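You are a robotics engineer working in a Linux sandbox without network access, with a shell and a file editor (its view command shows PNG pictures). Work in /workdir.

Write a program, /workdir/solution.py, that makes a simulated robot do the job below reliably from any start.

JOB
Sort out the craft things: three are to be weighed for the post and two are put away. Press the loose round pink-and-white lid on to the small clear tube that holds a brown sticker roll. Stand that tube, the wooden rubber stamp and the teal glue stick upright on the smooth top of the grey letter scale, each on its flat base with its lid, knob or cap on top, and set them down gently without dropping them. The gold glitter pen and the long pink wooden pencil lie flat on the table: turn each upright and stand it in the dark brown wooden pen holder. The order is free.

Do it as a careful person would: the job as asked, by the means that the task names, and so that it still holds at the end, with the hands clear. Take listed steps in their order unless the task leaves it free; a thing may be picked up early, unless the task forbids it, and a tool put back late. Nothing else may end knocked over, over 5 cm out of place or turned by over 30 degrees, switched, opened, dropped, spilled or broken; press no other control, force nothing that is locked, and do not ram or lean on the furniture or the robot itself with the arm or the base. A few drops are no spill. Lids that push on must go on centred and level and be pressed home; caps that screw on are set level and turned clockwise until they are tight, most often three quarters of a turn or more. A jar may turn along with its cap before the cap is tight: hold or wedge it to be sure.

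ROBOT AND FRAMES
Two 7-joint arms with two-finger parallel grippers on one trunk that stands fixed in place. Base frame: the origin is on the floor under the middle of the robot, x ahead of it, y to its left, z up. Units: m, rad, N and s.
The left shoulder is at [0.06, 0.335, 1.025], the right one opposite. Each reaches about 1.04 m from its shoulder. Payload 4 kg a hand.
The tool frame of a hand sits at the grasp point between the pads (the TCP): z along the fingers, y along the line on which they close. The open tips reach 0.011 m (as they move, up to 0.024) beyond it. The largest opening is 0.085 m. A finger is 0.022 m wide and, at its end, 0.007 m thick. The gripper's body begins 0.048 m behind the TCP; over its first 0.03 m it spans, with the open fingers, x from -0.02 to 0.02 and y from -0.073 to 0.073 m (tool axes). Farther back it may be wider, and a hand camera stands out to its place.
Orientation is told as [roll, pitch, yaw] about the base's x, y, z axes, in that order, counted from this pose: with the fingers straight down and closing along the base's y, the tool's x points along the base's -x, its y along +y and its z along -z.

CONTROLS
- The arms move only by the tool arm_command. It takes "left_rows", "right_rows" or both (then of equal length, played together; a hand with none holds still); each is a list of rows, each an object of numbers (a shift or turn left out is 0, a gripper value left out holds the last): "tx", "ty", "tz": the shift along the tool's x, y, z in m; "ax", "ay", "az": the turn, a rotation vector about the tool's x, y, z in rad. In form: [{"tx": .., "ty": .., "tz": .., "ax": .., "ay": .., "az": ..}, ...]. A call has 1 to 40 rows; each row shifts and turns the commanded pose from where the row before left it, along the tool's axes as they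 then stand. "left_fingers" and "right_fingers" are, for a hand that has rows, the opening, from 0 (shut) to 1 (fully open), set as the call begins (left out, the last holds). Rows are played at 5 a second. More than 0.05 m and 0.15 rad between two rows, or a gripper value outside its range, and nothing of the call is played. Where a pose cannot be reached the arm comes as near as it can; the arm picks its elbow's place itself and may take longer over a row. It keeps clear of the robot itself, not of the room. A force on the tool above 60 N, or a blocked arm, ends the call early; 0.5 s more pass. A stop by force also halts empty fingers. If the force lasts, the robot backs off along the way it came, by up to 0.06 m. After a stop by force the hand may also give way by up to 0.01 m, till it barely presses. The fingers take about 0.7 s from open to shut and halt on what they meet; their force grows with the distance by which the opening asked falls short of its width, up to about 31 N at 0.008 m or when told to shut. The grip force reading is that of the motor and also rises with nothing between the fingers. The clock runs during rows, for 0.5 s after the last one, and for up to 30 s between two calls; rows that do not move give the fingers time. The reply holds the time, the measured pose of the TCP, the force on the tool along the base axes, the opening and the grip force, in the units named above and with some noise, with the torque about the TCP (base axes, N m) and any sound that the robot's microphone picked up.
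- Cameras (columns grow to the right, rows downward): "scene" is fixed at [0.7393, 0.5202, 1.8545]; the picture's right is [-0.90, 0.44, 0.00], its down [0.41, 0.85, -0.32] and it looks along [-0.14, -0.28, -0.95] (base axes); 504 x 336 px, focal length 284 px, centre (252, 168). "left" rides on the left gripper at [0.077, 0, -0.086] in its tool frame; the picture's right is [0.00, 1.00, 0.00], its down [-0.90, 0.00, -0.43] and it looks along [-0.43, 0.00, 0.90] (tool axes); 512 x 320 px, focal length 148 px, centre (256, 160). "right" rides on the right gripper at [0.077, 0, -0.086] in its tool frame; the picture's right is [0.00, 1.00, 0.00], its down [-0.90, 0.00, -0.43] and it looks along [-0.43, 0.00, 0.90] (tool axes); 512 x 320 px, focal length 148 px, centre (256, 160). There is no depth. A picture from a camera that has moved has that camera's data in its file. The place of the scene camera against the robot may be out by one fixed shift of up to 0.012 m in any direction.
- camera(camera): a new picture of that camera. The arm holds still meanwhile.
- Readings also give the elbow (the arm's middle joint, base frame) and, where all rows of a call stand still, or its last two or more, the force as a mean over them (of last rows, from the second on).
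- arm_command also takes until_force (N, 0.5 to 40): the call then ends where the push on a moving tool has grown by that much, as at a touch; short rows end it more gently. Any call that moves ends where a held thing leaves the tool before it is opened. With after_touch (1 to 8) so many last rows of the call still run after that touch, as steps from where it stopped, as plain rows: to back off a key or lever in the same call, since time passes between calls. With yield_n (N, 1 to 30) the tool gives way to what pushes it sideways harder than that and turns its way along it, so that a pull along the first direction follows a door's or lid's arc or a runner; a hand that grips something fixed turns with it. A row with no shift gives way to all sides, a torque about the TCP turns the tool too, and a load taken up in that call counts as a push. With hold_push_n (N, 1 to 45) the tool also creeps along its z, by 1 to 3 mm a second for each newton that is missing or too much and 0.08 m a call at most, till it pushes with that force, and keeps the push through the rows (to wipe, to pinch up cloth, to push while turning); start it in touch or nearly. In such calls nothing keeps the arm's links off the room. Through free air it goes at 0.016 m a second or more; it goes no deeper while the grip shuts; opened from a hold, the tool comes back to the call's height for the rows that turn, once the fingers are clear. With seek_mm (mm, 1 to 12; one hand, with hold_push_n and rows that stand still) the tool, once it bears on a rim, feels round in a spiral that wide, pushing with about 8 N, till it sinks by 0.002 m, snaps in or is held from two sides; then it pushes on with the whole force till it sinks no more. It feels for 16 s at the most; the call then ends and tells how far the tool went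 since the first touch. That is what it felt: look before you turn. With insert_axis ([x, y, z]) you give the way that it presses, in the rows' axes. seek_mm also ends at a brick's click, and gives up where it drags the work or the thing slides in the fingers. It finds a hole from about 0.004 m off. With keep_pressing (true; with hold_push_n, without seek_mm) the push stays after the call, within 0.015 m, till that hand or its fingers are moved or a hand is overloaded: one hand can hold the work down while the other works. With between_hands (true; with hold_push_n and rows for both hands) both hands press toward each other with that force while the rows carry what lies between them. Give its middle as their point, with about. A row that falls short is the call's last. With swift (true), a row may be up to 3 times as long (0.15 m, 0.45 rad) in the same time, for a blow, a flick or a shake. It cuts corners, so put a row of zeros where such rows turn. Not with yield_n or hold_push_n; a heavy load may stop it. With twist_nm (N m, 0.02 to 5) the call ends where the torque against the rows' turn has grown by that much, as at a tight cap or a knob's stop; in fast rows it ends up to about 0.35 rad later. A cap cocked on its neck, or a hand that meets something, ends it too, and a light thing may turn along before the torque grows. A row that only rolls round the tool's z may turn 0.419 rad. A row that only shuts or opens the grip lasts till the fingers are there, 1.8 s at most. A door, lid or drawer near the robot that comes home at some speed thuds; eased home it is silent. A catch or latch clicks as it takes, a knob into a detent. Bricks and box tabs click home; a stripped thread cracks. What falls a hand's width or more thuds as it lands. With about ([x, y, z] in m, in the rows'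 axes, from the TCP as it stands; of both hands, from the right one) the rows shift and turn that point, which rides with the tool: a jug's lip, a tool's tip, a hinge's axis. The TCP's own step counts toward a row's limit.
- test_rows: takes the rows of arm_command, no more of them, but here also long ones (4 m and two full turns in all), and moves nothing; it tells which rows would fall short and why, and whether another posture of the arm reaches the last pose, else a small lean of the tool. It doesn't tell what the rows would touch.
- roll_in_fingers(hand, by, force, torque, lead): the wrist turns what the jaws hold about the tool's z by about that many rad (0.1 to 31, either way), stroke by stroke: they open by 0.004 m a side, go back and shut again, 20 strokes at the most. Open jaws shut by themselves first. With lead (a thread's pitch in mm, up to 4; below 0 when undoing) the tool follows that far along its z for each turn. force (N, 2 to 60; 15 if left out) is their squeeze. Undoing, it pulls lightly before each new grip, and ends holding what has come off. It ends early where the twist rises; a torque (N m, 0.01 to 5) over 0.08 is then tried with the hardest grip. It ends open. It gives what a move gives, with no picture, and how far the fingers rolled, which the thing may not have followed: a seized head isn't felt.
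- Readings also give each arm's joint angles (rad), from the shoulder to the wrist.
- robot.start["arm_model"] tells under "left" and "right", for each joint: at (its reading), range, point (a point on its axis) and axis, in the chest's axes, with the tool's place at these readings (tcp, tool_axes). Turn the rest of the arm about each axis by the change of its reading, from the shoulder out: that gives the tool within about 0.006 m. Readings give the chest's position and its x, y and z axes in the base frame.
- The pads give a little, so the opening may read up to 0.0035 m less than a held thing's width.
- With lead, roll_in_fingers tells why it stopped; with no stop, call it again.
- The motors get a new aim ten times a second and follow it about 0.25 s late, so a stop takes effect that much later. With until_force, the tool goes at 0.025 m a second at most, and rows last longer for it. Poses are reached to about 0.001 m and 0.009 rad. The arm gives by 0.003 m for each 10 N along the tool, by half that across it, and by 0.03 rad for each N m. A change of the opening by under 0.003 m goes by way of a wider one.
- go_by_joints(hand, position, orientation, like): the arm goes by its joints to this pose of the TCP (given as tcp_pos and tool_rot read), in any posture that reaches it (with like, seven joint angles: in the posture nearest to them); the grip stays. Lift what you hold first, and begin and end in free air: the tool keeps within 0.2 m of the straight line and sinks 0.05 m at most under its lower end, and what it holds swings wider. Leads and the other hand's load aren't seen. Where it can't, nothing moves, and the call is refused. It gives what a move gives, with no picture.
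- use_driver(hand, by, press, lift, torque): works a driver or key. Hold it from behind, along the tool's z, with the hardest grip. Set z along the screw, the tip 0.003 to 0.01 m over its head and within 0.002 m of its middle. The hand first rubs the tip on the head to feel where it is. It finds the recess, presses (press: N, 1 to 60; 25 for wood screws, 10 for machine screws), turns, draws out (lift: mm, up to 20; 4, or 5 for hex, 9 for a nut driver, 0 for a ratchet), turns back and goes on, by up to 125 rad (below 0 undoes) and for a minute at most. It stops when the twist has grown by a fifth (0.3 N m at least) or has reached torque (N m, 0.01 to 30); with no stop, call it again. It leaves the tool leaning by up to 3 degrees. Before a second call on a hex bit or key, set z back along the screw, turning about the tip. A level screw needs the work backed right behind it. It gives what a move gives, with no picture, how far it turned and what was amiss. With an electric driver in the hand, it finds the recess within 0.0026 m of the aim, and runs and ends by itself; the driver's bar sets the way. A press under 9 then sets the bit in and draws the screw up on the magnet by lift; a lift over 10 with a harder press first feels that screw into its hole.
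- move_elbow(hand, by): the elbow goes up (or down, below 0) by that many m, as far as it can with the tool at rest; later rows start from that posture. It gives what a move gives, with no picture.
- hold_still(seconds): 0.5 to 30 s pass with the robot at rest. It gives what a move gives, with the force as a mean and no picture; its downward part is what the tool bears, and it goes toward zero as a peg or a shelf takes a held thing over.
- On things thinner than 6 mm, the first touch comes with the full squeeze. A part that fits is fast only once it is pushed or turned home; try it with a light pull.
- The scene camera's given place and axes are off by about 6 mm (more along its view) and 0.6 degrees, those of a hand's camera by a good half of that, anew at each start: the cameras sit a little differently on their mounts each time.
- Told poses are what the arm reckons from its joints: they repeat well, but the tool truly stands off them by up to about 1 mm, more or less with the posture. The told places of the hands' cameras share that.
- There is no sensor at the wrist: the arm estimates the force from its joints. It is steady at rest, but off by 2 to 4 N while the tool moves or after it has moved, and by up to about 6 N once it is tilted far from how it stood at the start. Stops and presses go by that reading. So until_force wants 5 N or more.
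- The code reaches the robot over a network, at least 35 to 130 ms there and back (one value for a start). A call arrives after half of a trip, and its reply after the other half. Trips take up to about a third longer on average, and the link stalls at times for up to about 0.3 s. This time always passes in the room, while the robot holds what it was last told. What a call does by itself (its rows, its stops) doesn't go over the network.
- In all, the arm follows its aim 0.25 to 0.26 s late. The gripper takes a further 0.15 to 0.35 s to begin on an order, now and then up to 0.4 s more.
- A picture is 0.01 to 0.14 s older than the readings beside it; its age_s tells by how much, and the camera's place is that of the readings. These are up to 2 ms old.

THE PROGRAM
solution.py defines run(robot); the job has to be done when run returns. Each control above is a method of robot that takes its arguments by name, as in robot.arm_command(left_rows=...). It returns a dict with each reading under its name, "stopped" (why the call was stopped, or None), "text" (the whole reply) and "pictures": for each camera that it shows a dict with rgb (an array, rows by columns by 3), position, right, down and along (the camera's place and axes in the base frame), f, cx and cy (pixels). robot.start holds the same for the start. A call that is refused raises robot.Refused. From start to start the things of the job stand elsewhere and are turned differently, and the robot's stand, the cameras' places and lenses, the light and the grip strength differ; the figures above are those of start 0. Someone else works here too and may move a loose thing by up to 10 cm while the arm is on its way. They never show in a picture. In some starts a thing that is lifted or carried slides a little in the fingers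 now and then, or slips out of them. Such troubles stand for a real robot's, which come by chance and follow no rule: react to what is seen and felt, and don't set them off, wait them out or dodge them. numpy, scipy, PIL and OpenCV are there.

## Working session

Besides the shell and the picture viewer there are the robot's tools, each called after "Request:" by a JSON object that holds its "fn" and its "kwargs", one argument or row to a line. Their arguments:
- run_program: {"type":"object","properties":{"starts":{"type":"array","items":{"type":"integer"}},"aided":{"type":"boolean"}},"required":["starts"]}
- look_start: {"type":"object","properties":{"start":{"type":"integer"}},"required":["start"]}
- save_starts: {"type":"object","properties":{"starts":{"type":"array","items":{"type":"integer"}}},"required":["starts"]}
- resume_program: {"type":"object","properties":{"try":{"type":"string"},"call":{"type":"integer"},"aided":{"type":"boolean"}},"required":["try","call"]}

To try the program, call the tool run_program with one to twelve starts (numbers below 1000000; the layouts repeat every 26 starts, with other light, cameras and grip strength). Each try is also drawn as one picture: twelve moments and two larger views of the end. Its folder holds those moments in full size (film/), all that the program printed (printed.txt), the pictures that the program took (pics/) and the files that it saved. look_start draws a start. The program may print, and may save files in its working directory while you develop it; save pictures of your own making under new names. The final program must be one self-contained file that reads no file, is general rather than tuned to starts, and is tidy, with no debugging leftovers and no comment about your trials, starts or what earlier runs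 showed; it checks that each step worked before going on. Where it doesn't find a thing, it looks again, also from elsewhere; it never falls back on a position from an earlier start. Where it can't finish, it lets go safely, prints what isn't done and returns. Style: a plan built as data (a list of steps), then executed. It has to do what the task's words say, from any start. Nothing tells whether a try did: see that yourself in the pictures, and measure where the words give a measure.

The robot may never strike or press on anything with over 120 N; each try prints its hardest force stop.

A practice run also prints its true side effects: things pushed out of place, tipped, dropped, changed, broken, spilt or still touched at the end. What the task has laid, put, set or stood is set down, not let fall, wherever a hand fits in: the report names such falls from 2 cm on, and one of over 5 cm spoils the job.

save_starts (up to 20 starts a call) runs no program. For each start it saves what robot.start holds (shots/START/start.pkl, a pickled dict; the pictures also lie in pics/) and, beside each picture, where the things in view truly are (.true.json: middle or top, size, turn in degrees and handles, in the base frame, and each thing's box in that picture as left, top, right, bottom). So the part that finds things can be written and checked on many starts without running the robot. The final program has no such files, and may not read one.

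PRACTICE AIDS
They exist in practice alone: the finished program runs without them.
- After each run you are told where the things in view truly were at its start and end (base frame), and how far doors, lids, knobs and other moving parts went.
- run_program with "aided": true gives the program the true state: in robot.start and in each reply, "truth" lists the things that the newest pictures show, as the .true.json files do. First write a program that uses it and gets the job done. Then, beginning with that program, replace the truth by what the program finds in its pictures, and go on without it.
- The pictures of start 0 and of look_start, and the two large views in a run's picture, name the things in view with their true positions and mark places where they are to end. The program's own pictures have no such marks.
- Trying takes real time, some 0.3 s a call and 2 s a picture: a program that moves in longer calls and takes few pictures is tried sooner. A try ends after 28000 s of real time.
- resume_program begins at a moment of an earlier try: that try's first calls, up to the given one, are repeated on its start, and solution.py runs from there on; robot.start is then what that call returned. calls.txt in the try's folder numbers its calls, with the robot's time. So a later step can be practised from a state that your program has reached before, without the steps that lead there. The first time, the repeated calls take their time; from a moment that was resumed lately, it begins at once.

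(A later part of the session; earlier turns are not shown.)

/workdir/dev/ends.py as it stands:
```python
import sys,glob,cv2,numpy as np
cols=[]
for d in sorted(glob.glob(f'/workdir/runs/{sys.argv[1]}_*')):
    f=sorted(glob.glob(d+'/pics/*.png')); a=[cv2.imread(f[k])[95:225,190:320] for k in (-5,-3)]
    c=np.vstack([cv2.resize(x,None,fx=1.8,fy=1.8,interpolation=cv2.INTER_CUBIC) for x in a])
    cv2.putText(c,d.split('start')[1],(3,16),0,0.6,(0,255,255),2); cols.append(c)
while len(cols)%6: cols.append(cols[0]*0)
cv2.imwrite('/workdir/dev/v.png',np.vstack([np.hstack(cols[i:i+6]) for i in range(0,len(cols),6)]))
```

Request:
{"fn": "run_program", "kwargs": {
  "starts": [62,63,64,65,66,67,68,69,70,71]
}}

```text
start 62: the program ran to its end; ended at 348 s after 166 calls; force stops 0; side effects: none; picture: runs/039_start62/film.png
truly, at the start (base frame, m): sticker tube middle [0.65, -0.17, 0.776], turned -90.0 degrees; rubber stamp middle [0.691, 0.235, 0.789], turned 28.0 degrees; letter scale pan top [0.698, 0.0, 0.768], turned -90.0 degrees; glue stick middle [0.783, 0.287, 0.798], turned 172.0 degrees; glitter pen middle [0.603, -0.292, 0.756], turned 67.0 degrees; pen holder top [0.73, -0.3, 0.753], turned -90.0 degrees; pencil middle [0.72, 0.479, 0.754], turned -99.0 degrees; sticker roll middle [0.65, -0.17, 0.776], turned -90.0 degrees; letter scale tare button middle [0.594, -0.055, 0.769], slid to -0.0 (shut 0.0, open 0.002); book charm pen middle [0.738, -0.31, 0.828], turned -160.0 degrees; gel pen middle [0.74, -0.333, 0.824], turned 170.0 degrees; pen holder middle [0.73, -0.3, 0.789], turned -90.0 degrees; letter scale middle [0.68, 0.0, 0.759], turned -90.0 degrees; sticker tube lid middle [0.75, -0.17, 0.753], turned -90.0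 degrees
truly, at the end (base frame, m): sticker tube middle [0.699, -0.043, 0.794], turned -81.0 degrees; rubber stamp middle [0.729, 0.02, 0.807], turned 12.0 degrees; letter scale pan top [0.698, 0.0, 0.768], turned -90.0 degrees; glue stick middle [0.662, 0.029, 0.816], turned 150.0 degrees; glitter pen middle [0.736, -0.275, 0.821], turned -168.0 degrees; pen holder top [0.729, -0.3, 0.753], turned -89.0 degrees; pencil middle [0.747, -0.285, 0.846], turned -167.0 degrees
truly, parts that move: letter scale tare button slides from 0 (shut) to 2 (open) mm: -0 at the start, -0 to -0 on the way, -0 at the end; stapler arm turns from 0 (shut) to 9 (open) degrees: -0 at the start, -0 to -0 on the way, -0 at the end; pen button slides from 0 (shut) to 4 (open) mm: -0 at the start, -0 to -0 on the way, -0 at the end
The job is done.

start 63: the program ran to its end; ended at 327 s after 166 calls; force stops 0; side effects: none; picture: runs/039_start63/film.png
truly, at the start (base frame, m): sticker tube middle [0.6, -0.12, 0.776], turned -90.0 degrees; rubber stamp middle [0.74, 0.183, 0.789], turned -72.0 degrees; letter scale pan top [0.648, 0.05, 0.768], turned -90.0 degrees; glue stick middle [0.728, 0.324, 0.798], turned 39.0 degrees; glitter pen middle [0.582, -0.226, 0.756], turned -94.0 degrees; pen holder top [0.68, -0.25, 0.753], turned -90.0 degrees; pencil middle [0.642, 0.474, 0.754], turned 81.0 degrees; sticker roll middle [0.6, -0.12, 0.776], turned -90.0 degrees; book charm pen middle [0.688, -0.26, 0.828], turned -160.0 degrees; gel pen middle [0.69, -0.283, 0.824], turned 170.0 degrees; letter scale tare button middle [0.544, -0.005, 0.769], slid to -0.0 (shut 0.0, open 0.002); pen holder middle [0.68, -0.25, 0.789], turned -90.0 degrees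; sticker tube lid middle [0.7, -0.12, 0.753], turned -90.0 degrees; letter scale middle [0.63, 0.05, 0.759], turned -90.0 degrees; wrapped craft mat middle [0.831, -0.139, 0.751], turned -91.0 degrees; bear sticky note pack middle [0.826, -0.23, 0.752], turned -90.0 degrees
truly, at the end (base frame, m): sticker tube middle [0.647, 0.007, 0.794], turned -82.0 degrees; rubber stamp middle [0.677, 0.074, 0.807], turned -82.0 degrees; letter scale pan top [0.648, 0.05, 0.768], turned -90.0 degrees; glue stick middle [0.61, 0.08, 0.816], turned 14.0 degrees; glitter pen middle [0.687, -0.221, 0.821], turned -168.0 degrees; pen holder top [0.68, -0.25, 0.753], turned -90.0 degrees; pencil middle [0.698, -0.234, 0.846], turned 7.0 degrees; gel pen middle [0.69, -0.283, 0.824], turned 170.0 degrees
truly, parts that move: letter scale tare button slides from 0 (shut) to 2 (open) mm: -0 at the start, -0 to -0 on the way, -0 at the end; stapler arm turns from 0 (shut) to 9 (open) degrees: -0 at the start, -0 to -0 on the way, -0 at the end; pen button slides from 0 (shut) to 4 (open) mm: -0 at the start, -0 to -0 on the way, -0 at the end
The job is done.

start 64: the program ran to its end; ended at 360 s after 172 calls; force stops 0; side effects: none; picture: runs/039_start64/film.png
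truly, at the start (base frame, m): sticker tube middle [0.65, -0.07, 0.776], turned -90.0 degrees; rubber stamp middle [0.759, 0.248, 0.789], turned 56.0 degrees; letter scale pan top [0.698, 0.1, 0.768], turned -90.0 degrees; glue stick middle [0.543, 0.38, 0.798], turned 19.0 degrees; glitter pen middle [0.781, -0.391, 0.756], turned 90.0 degrees; pen holder top [0.73, -0.2, 0.753], turned -90.0 degrees; pencil middle [0.663, 0.509, 0.754], turned -56.0 degrees; book charm pen middle [0.738, -0.21, 0.828], turned -160.0 degrees; sticker roll middle [0.65, -0.07, 0.776], turned -90.0 degrees; gel pen middle [0.74, -0.233, 0.824], turned 170.0 degrees; letter scale tare button middle [0.594, 0.045, 0.769], slid to -0.0 (shut 0.0, open 0.002); pen holder middle [0.73, -0.2, 0.789], turned -90.0 degrees; letter scale middle [0.68, 0.1, 0.759], turned -90.0 degrees; sticker tube lid middle [0.75, -0.07, 0.753], turned -90.0 degrees
truly, at the end (base frame, m): sticker tube middle [0.698, 0.059, 0.794], turned -83.0 degrees; rubber stamp middle [0.727, 0.122, 0.807], turned 46.0 degrees; letter scale pan top [0.698, 0.1, 0.768], turned -90.0 degrees; glue stick middle [0.659, 0.132, 0.816], turned -6.0 degrees; glitter pen middle [0.735, -0.172, 0.821], turned -166.0 degrees; pen holder top [0.728, -0.2, 0.753], turned -88.0 degrees; pencil middle [0.745, -0.182, 0.847], turned 13.0 degrees
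truly, parts that move: letter scale tare button slides from 0 (shut) to 2 (open) mm: -0 at the start, -0 to -0 on the way, -0 at the end; pen button slides from 0 (shut) to 4 (open) mm: -0 at the start, -0 to -0 on the way, -0 at the end; stapler arm turns from 0 (shut) to 9 (open) degrees: -0 at the start, -0 to -0 on the way, -0 at the end
The job is done.

start 65: the program ran to its end; ended at 361 s after 179 calls; force stops 0; side effects: none; picture: runs/039_start65/film.png
truly, at the start (base frame, m): sticker tube middle [0.65, -0.07, 0.776], turned -90.0 degrees; rubber stamp middle [0.728, 0.407, 0.789], turned -56.0 degrees; letter scale pan top [0.698, 0.1, 0.768], turned -90.0 degrees; glue stick middle [0.696, 0.267, 0.798], turned -22.0 degrees; glitter pen middle [0.58, -0.287, 0.756], turned -131.0 degrees; pen holder top [0.73, -0.2, 0.753], turned -90.0 degrees; pencil middle [0.639, 0.614, 0.754], turned -172.0 degrees; book charm pen middle [0.738, -0.209, 0.828], turned -160.0 degrees; gel pen middle [0.74, -0.233, 0.824], turned 170.0 degrees; sticker roll middle [0.65, -0.07, 0.776], turned -90.0 degrees; pen holder middle [0.73, -0.2, 0.789], turned -90.0 degrees; letter scale tare button middle [0.594, 0.045, 0.769], slid to -0.0 (shut 0.0, open 0.002); sticker tube lid middle [0.75, -0.07, 0.753], turned -90.0 degrees; letter scale middle [0.68, 0.1, 0.759], turned -90.0 degrees; bear sticky note pack middle [0.876, -0.18, 0.752], turned -90.0 degrees
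truly, at the end (base frame, m): sticker tube middle [0.699, 0.058, 0.794], turned -83.0 degrees; rubber stamp middle [0.726, 0.122, 0.807], turned -81.0 degrees; letter scale pan top [0.698, 0.1, 0.768], turned -90.0 degrees; glue stick middle [0.66, 0.132, 0.816], turned -35.0 degrees; glitter pen middle [0.736, -0.171, 0.821], turned -171.0 degrees; pen holder top [0.729, -0.2, 0.753], turned -89.0 degrees; pencil middle [0.747, -0.182, 0.846], turned -169.0 degrees
truly, parts that move: letter scale tare button slides from 0 (shut) to 2 (open) mm: -0 at the start, -0 to -0 on the way, -0 at the end; stapler arm turns from 0 (shut) to 9 (open) degrees: -0 at the start, -0 to -0 on the way, -0 at the end; pen button slides from 0 (shut) to 4 (open) mm: -0 at the start, -0 to -0 on the way, -0 at the end
stand the glitter pen in the holder: the glitter pen is no longer under the hand
The job is done.

start 66: the program ran to its end; ended at 400 s after 202 calls; force stops 0; side effects: none; picture: runs/039_start66/film.png
truly, at the start (base frame, m): sticker tube middle [0.65, -0.12, 0.776], turned -90.0 degrees; rubber stamp middle [0.784, 0.379, 0.789], turned -147.0 degrees; letter scale pan top [0.698, 0.05, 0.768], turned -90.0 degrees; glue stick middle [0.619, 0.173, 0.798], turned -158.0 degrees; glitter pen middle [0.692, -0.387, 0.756], turned 54.0 degrees; pen holder top [0.73, -0.25, 0.753], turned -90.0 degrees; pencil middle [0.573, 0.455, 0.754], turned -90.0 degrees; sticker roll middle [0.65, -0.12, 0.776], turned -90.0 degrees; book charm pen middle [0.738, -0.26, 0.828], turned -160.0 degrees; gel pen middle [0.74, -0.283, 0.824], turned 170.0 degrees; pen holder middle [0.73, -0.25, 0.789], turned -90.0 degrees; letter scale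 tare button middle [0.594, -0.005, 0.769], slid to -0.0 (shut 0.0, open 0.002); letter scale middle [0.68, 0.05, 0.759], turned -90.0 degrees; sticker tube lid middle [0.75, -0.12, 0.753], turned -90.0 degrees; bear sticky note pack middle [0.876, -0.23, 0.752], turned -90.0 degrees
truly, at the end (base frame, m): sticker tube middle [0.698, 0.007, 0.794], turned -82.0 degrees; rubber stamp middle [0.728, 0.073, 0.807], turned -171.0 degrees; letter scale pan top [0.698, 0.05, 0.768], turned -90.0 degrees; glue stick middle [0.661, 0.079, 0.816], turned -165.0 degrees; glitter pen middle [0.738, -0.223, 0.821], turned -166.0 degrees; pen holder top [0.73, -0.25, 0.753], turned -90.0 degrees; pencil middle [0.748, -0.234, 0.847], turned -166.0 degrees
truly, parts that move: letter scale tare button slides from 0 (shut) to 2 (open) mm: -0 at the start, -0 to -0 on the way, -0 at the end; stapler arm turns from 0 (shut) to 9 (open) degrees: -0 at the start, -0 to -0 on the way, -0 at the end; pen button slides from 0 (shut) to 4 (open) mm: -0 at the start, -0 to -0 on the way, -0 at the end
The job is done.

start 67: the program ran to its end; ended at 354 s after 171 calls; force stops 0; side effects: none; picture: runs/039_start67/film.png
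truly, at the start (base frame, m): sticker tube middle [0.65, -0.17, 0.776], turned -90.0 degrees; rubber stamp middle [0.756, 0.309, 0.789], turned 37.0 degrees; letter scale pan top [0.698, 0.0, 0.768], turned -90.0 degrees; glue stick middle [0.538, 0.403, 0.798], turned -95.0 degrees; glitter pen middle [0.622, -0.427, 0.756], turned 120.0 degrees; pen holder top [0.73, -0.3, 0.753], turned -90.0 degrees; pencil middle [0.694, 0.399, 0.754], turned 96.0 degrees; sticker roll middle [0.65, -0.17, 0.776], turned -90.0 degrees; book charm pen middle [0.738, -0.31, 0.828], turned -160.0 degrees; letter scale tare button middle [0.594, -0.055, 0.769], slid to -0.0 (shut 0.0, open 0.002); gel pen middle [0.74, -0.333, 0.824], turned 170.0 degrees; pen holder middle [0.73, -0.3, 0.789], turned -90.0 degrees; sticker tube lid middle [0.75, -0.17, 0.753], turned -90.0 degrees; letter scale middle [0.68, 0.0, 0.759], turned -90.0 degrees
truly, at the end (base frame, m): rubber stamp middle [0.728, 0.021, 0.807], turned 13.0 degrees; letter scale pan top [0.698, 0.0, 0.768], turned -90.0 degrees; glue stick middle [0.661, 0.03, 0.816], turned -130.0 degrees; glitter pen middle [0.737, -0.274, 0.821], turned -168.0 degrees; pen holder top [0.73, -0.3, 0.753], turned -90.0 degrees; pencil middle [0.748, -0.285, 0.847], turned 11.0 degrees
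truly, parts that move: letter scale tare button slides from 0 (shut) to 2 (open) mm: -0 at the start, -0 to -0 on the way, -0 at the end; stapler arm turns from 0 (shut) to 9 (open) degrees: -0 at the start, -0 to -0 on the way, -0 at the end; pen button slides from 0 (shut) to 4 (open) mm: -0 at the start, -0 to -0 on the way, -0 at the end
stand the glitter pen in the holder: the glitter pen is no longer under the hand
The job is done.

start 68: the program ran to its end; ended at 413 s after 182 calls; force stops 0; side effects: none; picture: runs/039_start68/film.png
truly, at the start (base frame, m): sticker tube middle [0.65, -0.07, 0.776], turned -90.0 degrees; rubber stamp middle [0.793, 0.41, 0.789], turned -57.0 degrees; letter scale pan top [0.698, 0.1, 0.768], turned -90.0 degrees; glue stick middle [0.625, 0.506, 0.798], turned 6.0 degrees; glitter pen middle [0.561, -0.376, 0.756], turned -62.0 degrees; pen holder top [0.73, -0.2, 0.753], turned -90.0 degrees; pencil middle [0.792, 0.584, 0.754], turned -72.0 degrees; sticker roll middle [0.65, -0.07, 0.776], turned -90.0 degrees; letter scale tare button middle [0.594, 0.045, 0.769], slid to -0.0 (shut 0.0, open 0.002); book charm pen middle [0.738, -0.21, 0.828], turned -160.0 degrees; gel pen middle [0.74, -0.233, 0.824], turned 170.0 degrees; letter scale middle [0.68, 0.1, 0.759], turned -90.0 degrees; pen holder middle [0.73, -0.2, 0.789], turned -90.0 degrees; sticker tube lid middle [0.75, -0.07, 0.753], turned -90.0 degrees
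truly, at the end (base frame, m): sticker tube middle [0.699, 0.059, 0.794], turned -83.0 degrees; rubber stamp middle [0.726, 0.123, 0.807], turned -81.0 degrees; letter scale pan top [0.698, 0.1, 0.768], turned -90.0 degrees; glue stick middle [0.661, 0.13, 0.816], turned -29.0 degrees; glitter pen middle [0.738, -0.172, 0.821], turned -167.0 degrees; pen holder top [0.73, -0.2, 0.753], turned -90.0 degrees; pencil middle [0.748, -0.186, 0.846], turned -168.0 degrees
truly, parts that move: letter scale tare button slides from 0 (shut) to 2 (open) mm: -0 at the start, -0 to -0 on the way, -0 at the end; stapler arm turns from 0 (shut) to 9 (open) degrees: -0 at the start, -0 to -0 on the way, -0 at the end; top pedestal drawer slides from 0 (shut) to 455 (open) mm: 0 at the start, 0 to 0 on the way, 0 at the end; pen button slides from 0 (shut) to 4 (open) mm: -0 at the start, -0 to -0 on the way, -0 at the end; middle pedestal drawer slides from 0 (shut) to 455 (open) mm: 0 at the start, 0 to 0 on the way, 0 at the end
calibrate the left camera: the left arm fell short (None)
The job is done.

start 69: the program ran to its end; ended at 354 s after 168 calls; force stops 0; side effects: none; picture: runs/039_start69/film.png
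truly, at the start (base frame, m): sticker tube middle [0.6, -0.07, 0.776], turned -90.0 degrees; rubber stamp middle [0.681, 0.469, 0.789], turned 92.0 degrees; letter scale pan top [0.648, 0.1, 0.768], turned -90.0 degrees; glue stick middle [0.655, 0.219, 0.798], turned -129.0 degrees; glitter pen middle [0.689, -0.374, 0.756], turned -91.0 degrees; pen holder top [0.68, -0.2, 0.753], turned -90.0 degrees; pencil middle [0.678, 0.343, 0.754], turned 22.0 degrees; book charm pen middle [0.688, -0.21, 0.828], turned -160.0 degrees; gel pen middle [0.69, -0.233, 0.824], turned 170.0 degrees; sticker roll middle [0.6, -0.07, 0.776], turned -90.0 degrees; pen holder middle [0.68, -0.2, 0.789], turned -90.0 degrees; letter scale tare button middle [0.544, 0.045, 0.769], slid to -0.0 (shut 0.0, open 0.002); sticker tube lid middle [0.7, -0.07, 0.753], turned -90.0 degrees; letter scale middle [0.63, 0.1, 0.759], turned -90.0 degrees; bear sticky note pack middle [0.826, -0.18, 0.752], turned -90.0 degrees; wrapped craft mat middle [0.831, -0.089, 0.751], turned -91.0 degrees
truly, at the end (base frame, m): sticker tube middle [0.647, 0.059, 0.794], turned -82.0 degrees; rubber stamp middle [0.677, 0.122, 0.807], turned 61.0 degrees; letter scale pan top [0.648, 0.1, 0.768], turned -90.0 degrees; glue stick middle [0.611, 0.13, 0.816], turned -138.0 degrees; glitter pen middle [0.687, -0.173, 0.821], turned -169.0 degrees; pen holder top [0.68, -0.2, 0.753], turned -90.0 degrees; pencil middle [0.698, -0.185, 0.846], turned 11.0 degrees
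truly, parts that move: letter scale tare button slides from 0 (shut) to 2 (open) mm: -0 at the start, -0 to -0 on the way, -0 at the end; stapler arm turns from 0 (shut) to 9 (open) degrees: -0 at the start, -0 to -0 on the way, -0 at the end; pen button slides from 0 (shut) to 4 (open) mm: -0 at the start, -0 to -0 on the way, -0 at the end
The job is done.

start 70: the program ran to its end; ended at 329 s after 163 calls; force stops 0; side effects: none; picture: runs/039_start70/film.png
truly, at the start (base frame, m): sticker tube middle [0.65, -0.17, 0.776], turned -90.0 degrees; rubber stamp middle [0.782, 0.214, 0.789], turned -25.0 degrees; letter scale pan top [0.698, 0.0, 0.768], turned -90.0 degrees; glue stick middle [0.72, 0.338, 0.798], turned 53.0 degrees; glitter pen middle [0.72, -0.423, 0.756], turned -43.0 degrees; pen holder top [0.73, -0.3, 0.753], turned -90.0 degrees; pencil middle [0.668, 0.45, 0.754], turned 158.0 degrees; sticker roll middle [0.65, -0.17, 0.776], turned -90.0 degrees; book charm pen middle [0.738, -0.31, 0.828], turned -160.0 degrees; gel pen middle [0.74, -0.333, 0.824], turned 170.0 degrees; letter scale tare button middle [0.594, -0.055, 0.769], slid to -0.0 (shut 0.0, open 0.002); pen holder middle [0.73, -0.3, 0.789], turned -90.0 degrees; letter scale middle [0.68, 0.0, 0.759], turned -90.0 degrees; sticker tube lid middle [0.75, -0.17, 0.753], turned -90.0 degrees
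truly, at the end (base frame, m): sticker tube middle [0.698, -0.041, 0.794], turned -81.0 degrees; rubber stamp middle [0.725, 0.023, 0.807], turned -40.0 degrees; letter scale pan top [0.698, 0.0, 0.768], turned -90.0 degrees; glue stick middle [0.661, 0.031, 0.816], turned 25.0 degrees; glitter pen middle [0.737, -0.273, 0.821], turned -168.0 degrees; pen holder top [0.73, -0.3, 0.753], turned -90.0 degrees; pencil middle [0.748, -0.284, 0.846], turned -168.0 degrees
truly, parts that move: letter scale tare button slides from 0 (shut) to 2 (open) mm: -0 at the start, -0 to -0 on the way, -0 at the end; stapler arm turns from 0 (shut) to 9 (open) degrees: -0 at the start, -0 to -0 on the way, -0 at the end; pen button slides from 0 (shut) to 4 (open) mm: -0 at the start, -0 to -0 on the way, -0 at the end
The job is done.

start 71: the program ran to its end; ended at 364 s after 173 calls; force stops 0; side effects: none; picture: runs/039_start71/film.png
truly, at the start (base frame, m): sticker tube middle [0.7, -0.12, 0.776], turned -90.0 degrees; rubber stamp middle [0.798, 0.339, 0.789], turned -64.0 degrees; letter scale pan top [0.748, 0.05, 0.768], turned -90.0 degrees; glue stick middle [0.594, 0.221, 0.798], turned -55.0 degrees; glitter pen middle [0.779, -0.393, 0.756], turned -117.0 degrees; pen holder top [0.78, -0.25, 0.753], turned -90.0 degrees; pencil middle [0.652, 0.338, 0.754], turned -48.0 degrees; sticker roll middle [0.7, -0.12, 0.776], turned -90.0 degrees; letter scale tare button middle [0.644, -0.005, 0.769], slid to -0.0 (shut 0.0, open 0.002); book charm pen middle [0.788, -0.259, 0.828], turned -160.0 degrees; gel pen middle [0.79, -0.283, 0.824], turned 170.0 degrees; pen holder middle [0.78, -0.25, 0.789], turned -90.0 degrees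; sticker tube lid middle [0.8, -0.12, 0.753], turned -90.0 degrees; letter scale middle [0.73, 0.05, 0.759], turned -90.0 degrees
truly, at the end (base frame, m): sticker tube middle [0.749, 0.008, 0.794], turned -82.0 degrees; rubber stamp middle [0.777, 0.075, 0.807], turned -84.0 degrees; letter scale pan top [0.748, 0.05, 0.768], turned -90.0 degrees; glue stick middle [0.711, 0.081, 0.816], turned -64.0 degrees; glitter pen middle [0.79, -0.221, 0.829], turned 15.0 degrees; pen holder top [0.78, -0.25, 0.753], turned -90.0 degrees; pencil middle [0.798, -0.232, 0.847], turned 11.0 degrees
truly, parts that move: letter scale tare button slides from 0 (shut) to 2 (open) mm: -0 at the start, -0 to -0 on the way, -0 at the end; pen button slides from 0 (shut) to 4 (open) mm: -0 at the start, -0 to -0 on the way, -0 at the end
The job is done.
```

```bash
cd /workdir; export OMP_NUM_THREADS=1 OPENBLAS_NUM_THREADS=1; python dev/ends.py 039; head -20 runs/039_start68/calls.txt | cut -c1-260
```

```text
1 6.0 s arm_command
2 11.9 s arm_command
3 12.0 s camera
4 38.4 s arm_command
5 38.5 s camera
6 43.6 s arm_command
7 43.7 s camera
8 47.3 s arm_command
9 47.3 s camera
10 49.9 s arm_command
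11 50.7 s arm_command
12 51.5 s arm_command
13 52.4 s arm_command
14 56.0 s arm_command
15 59.9 s move_elbow
16 70.4 s go_by_joints
17 74.0 s arm_command
18 74.0 s camera
19 78.5 s arm_command
20 78.6 s camera
```

View /workdir/dev/v.png

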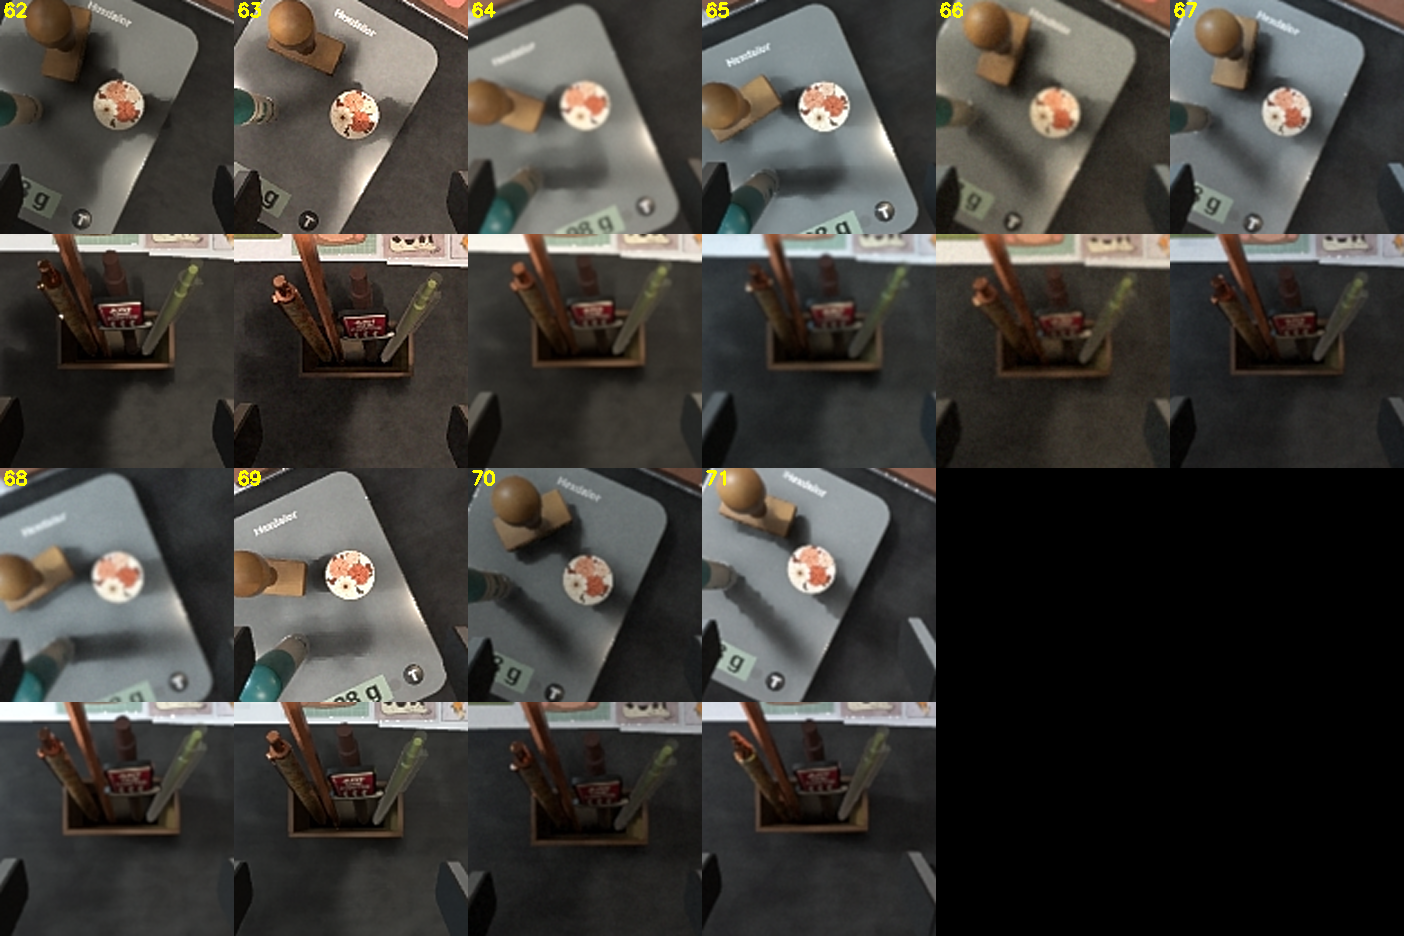

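View /workdir/runs/039_start67/film.png

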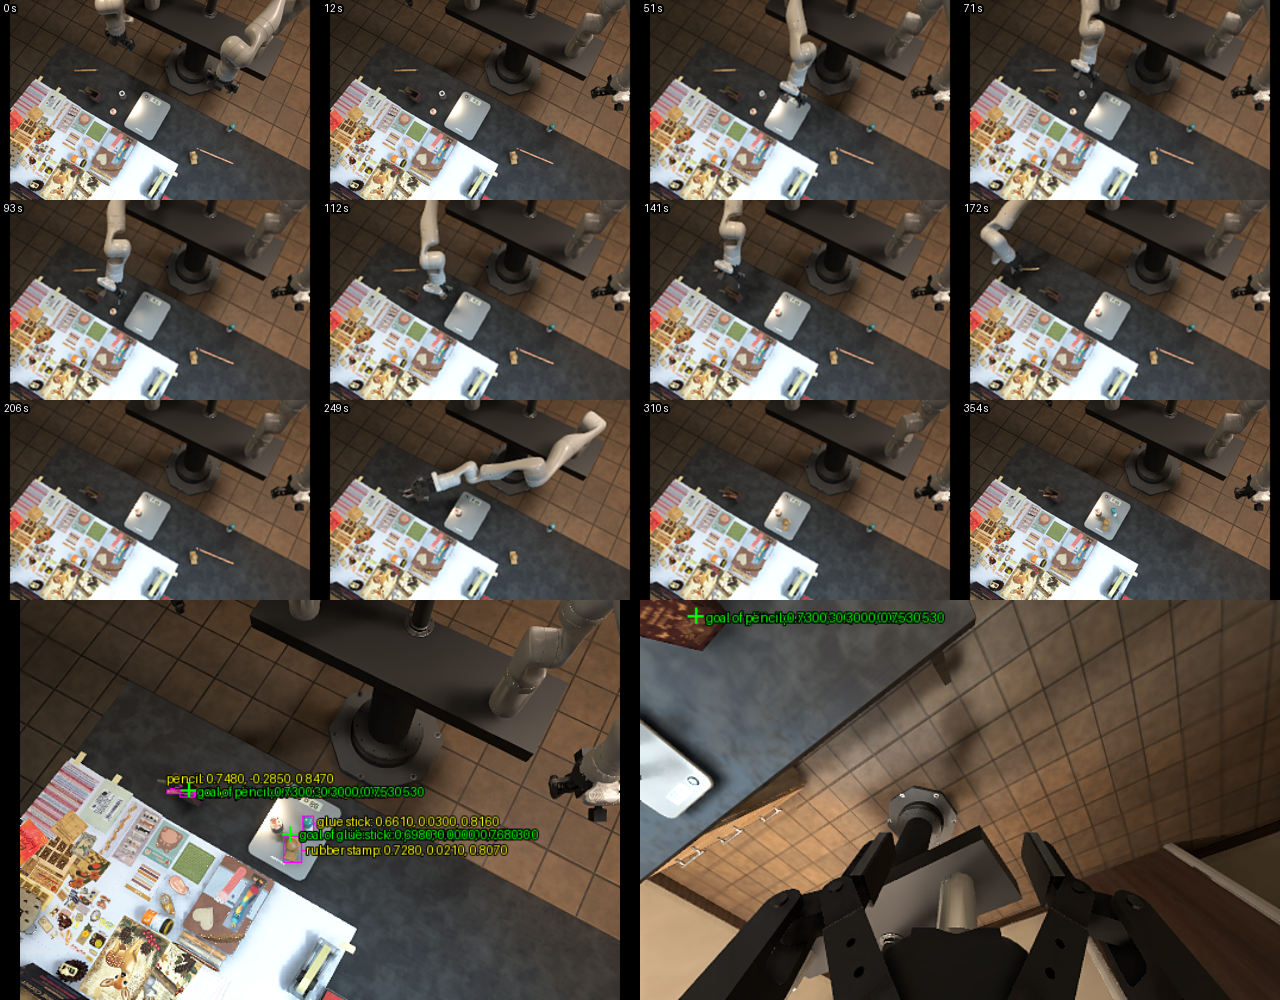

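```bash
cd /workdir; grep -l SLID runs/*/out.txt | wc -l; grep SLID runs/*/out.txt | sed 's/runs.//; s/.out.txt//' | cut -c1-150 | awk -F: '!s[$1]++' | head -40; echo; grep -h "slipped" runs/*/out.txt runs/*/printed.txt | sort | uniq -c; grep -l "slipped" runs/*/out.txt runs/*/printed.txt; grep -h HEARD runs/*/out.txt | sed 's/.*HEARD//' | cut -d'(' -f1 | sort | uniq -c
```

```text
5
012_start23: 157.1 #30 SLID pencil check gap 0.0068 [-61.3  -2.5  20.8] [0.773, -0.216, 0.952] tilt 85
012_start27: 181.3 #40 SLID glitter pen check gap 0.0067 [ 683.6 -166.3  -14.3] [0.771, -0.263, 0.821] tilt 90
012_start29:  96.0 #21 SLID glitter pen check gap 0.0067 [-89.9 687.9  46.4] [0.49, -0.185, 0.756] tilt 0
016_start29: 113.4 #23 SLID glitter pen check gap 0.0109 [-42.6   0.6  22.4] [0.678, -0.222, 0.824] tilt 98
019_start40: 128.1 #25 SLID glitter pen check gap 0.0104 [-41.1  -2.5  23.3] [0.7, -0.209, 0.981] tilt 100

      1  ['heard: click'] 
      2  ['heard: pop'] 
     55  ['heard: snap'] 
```

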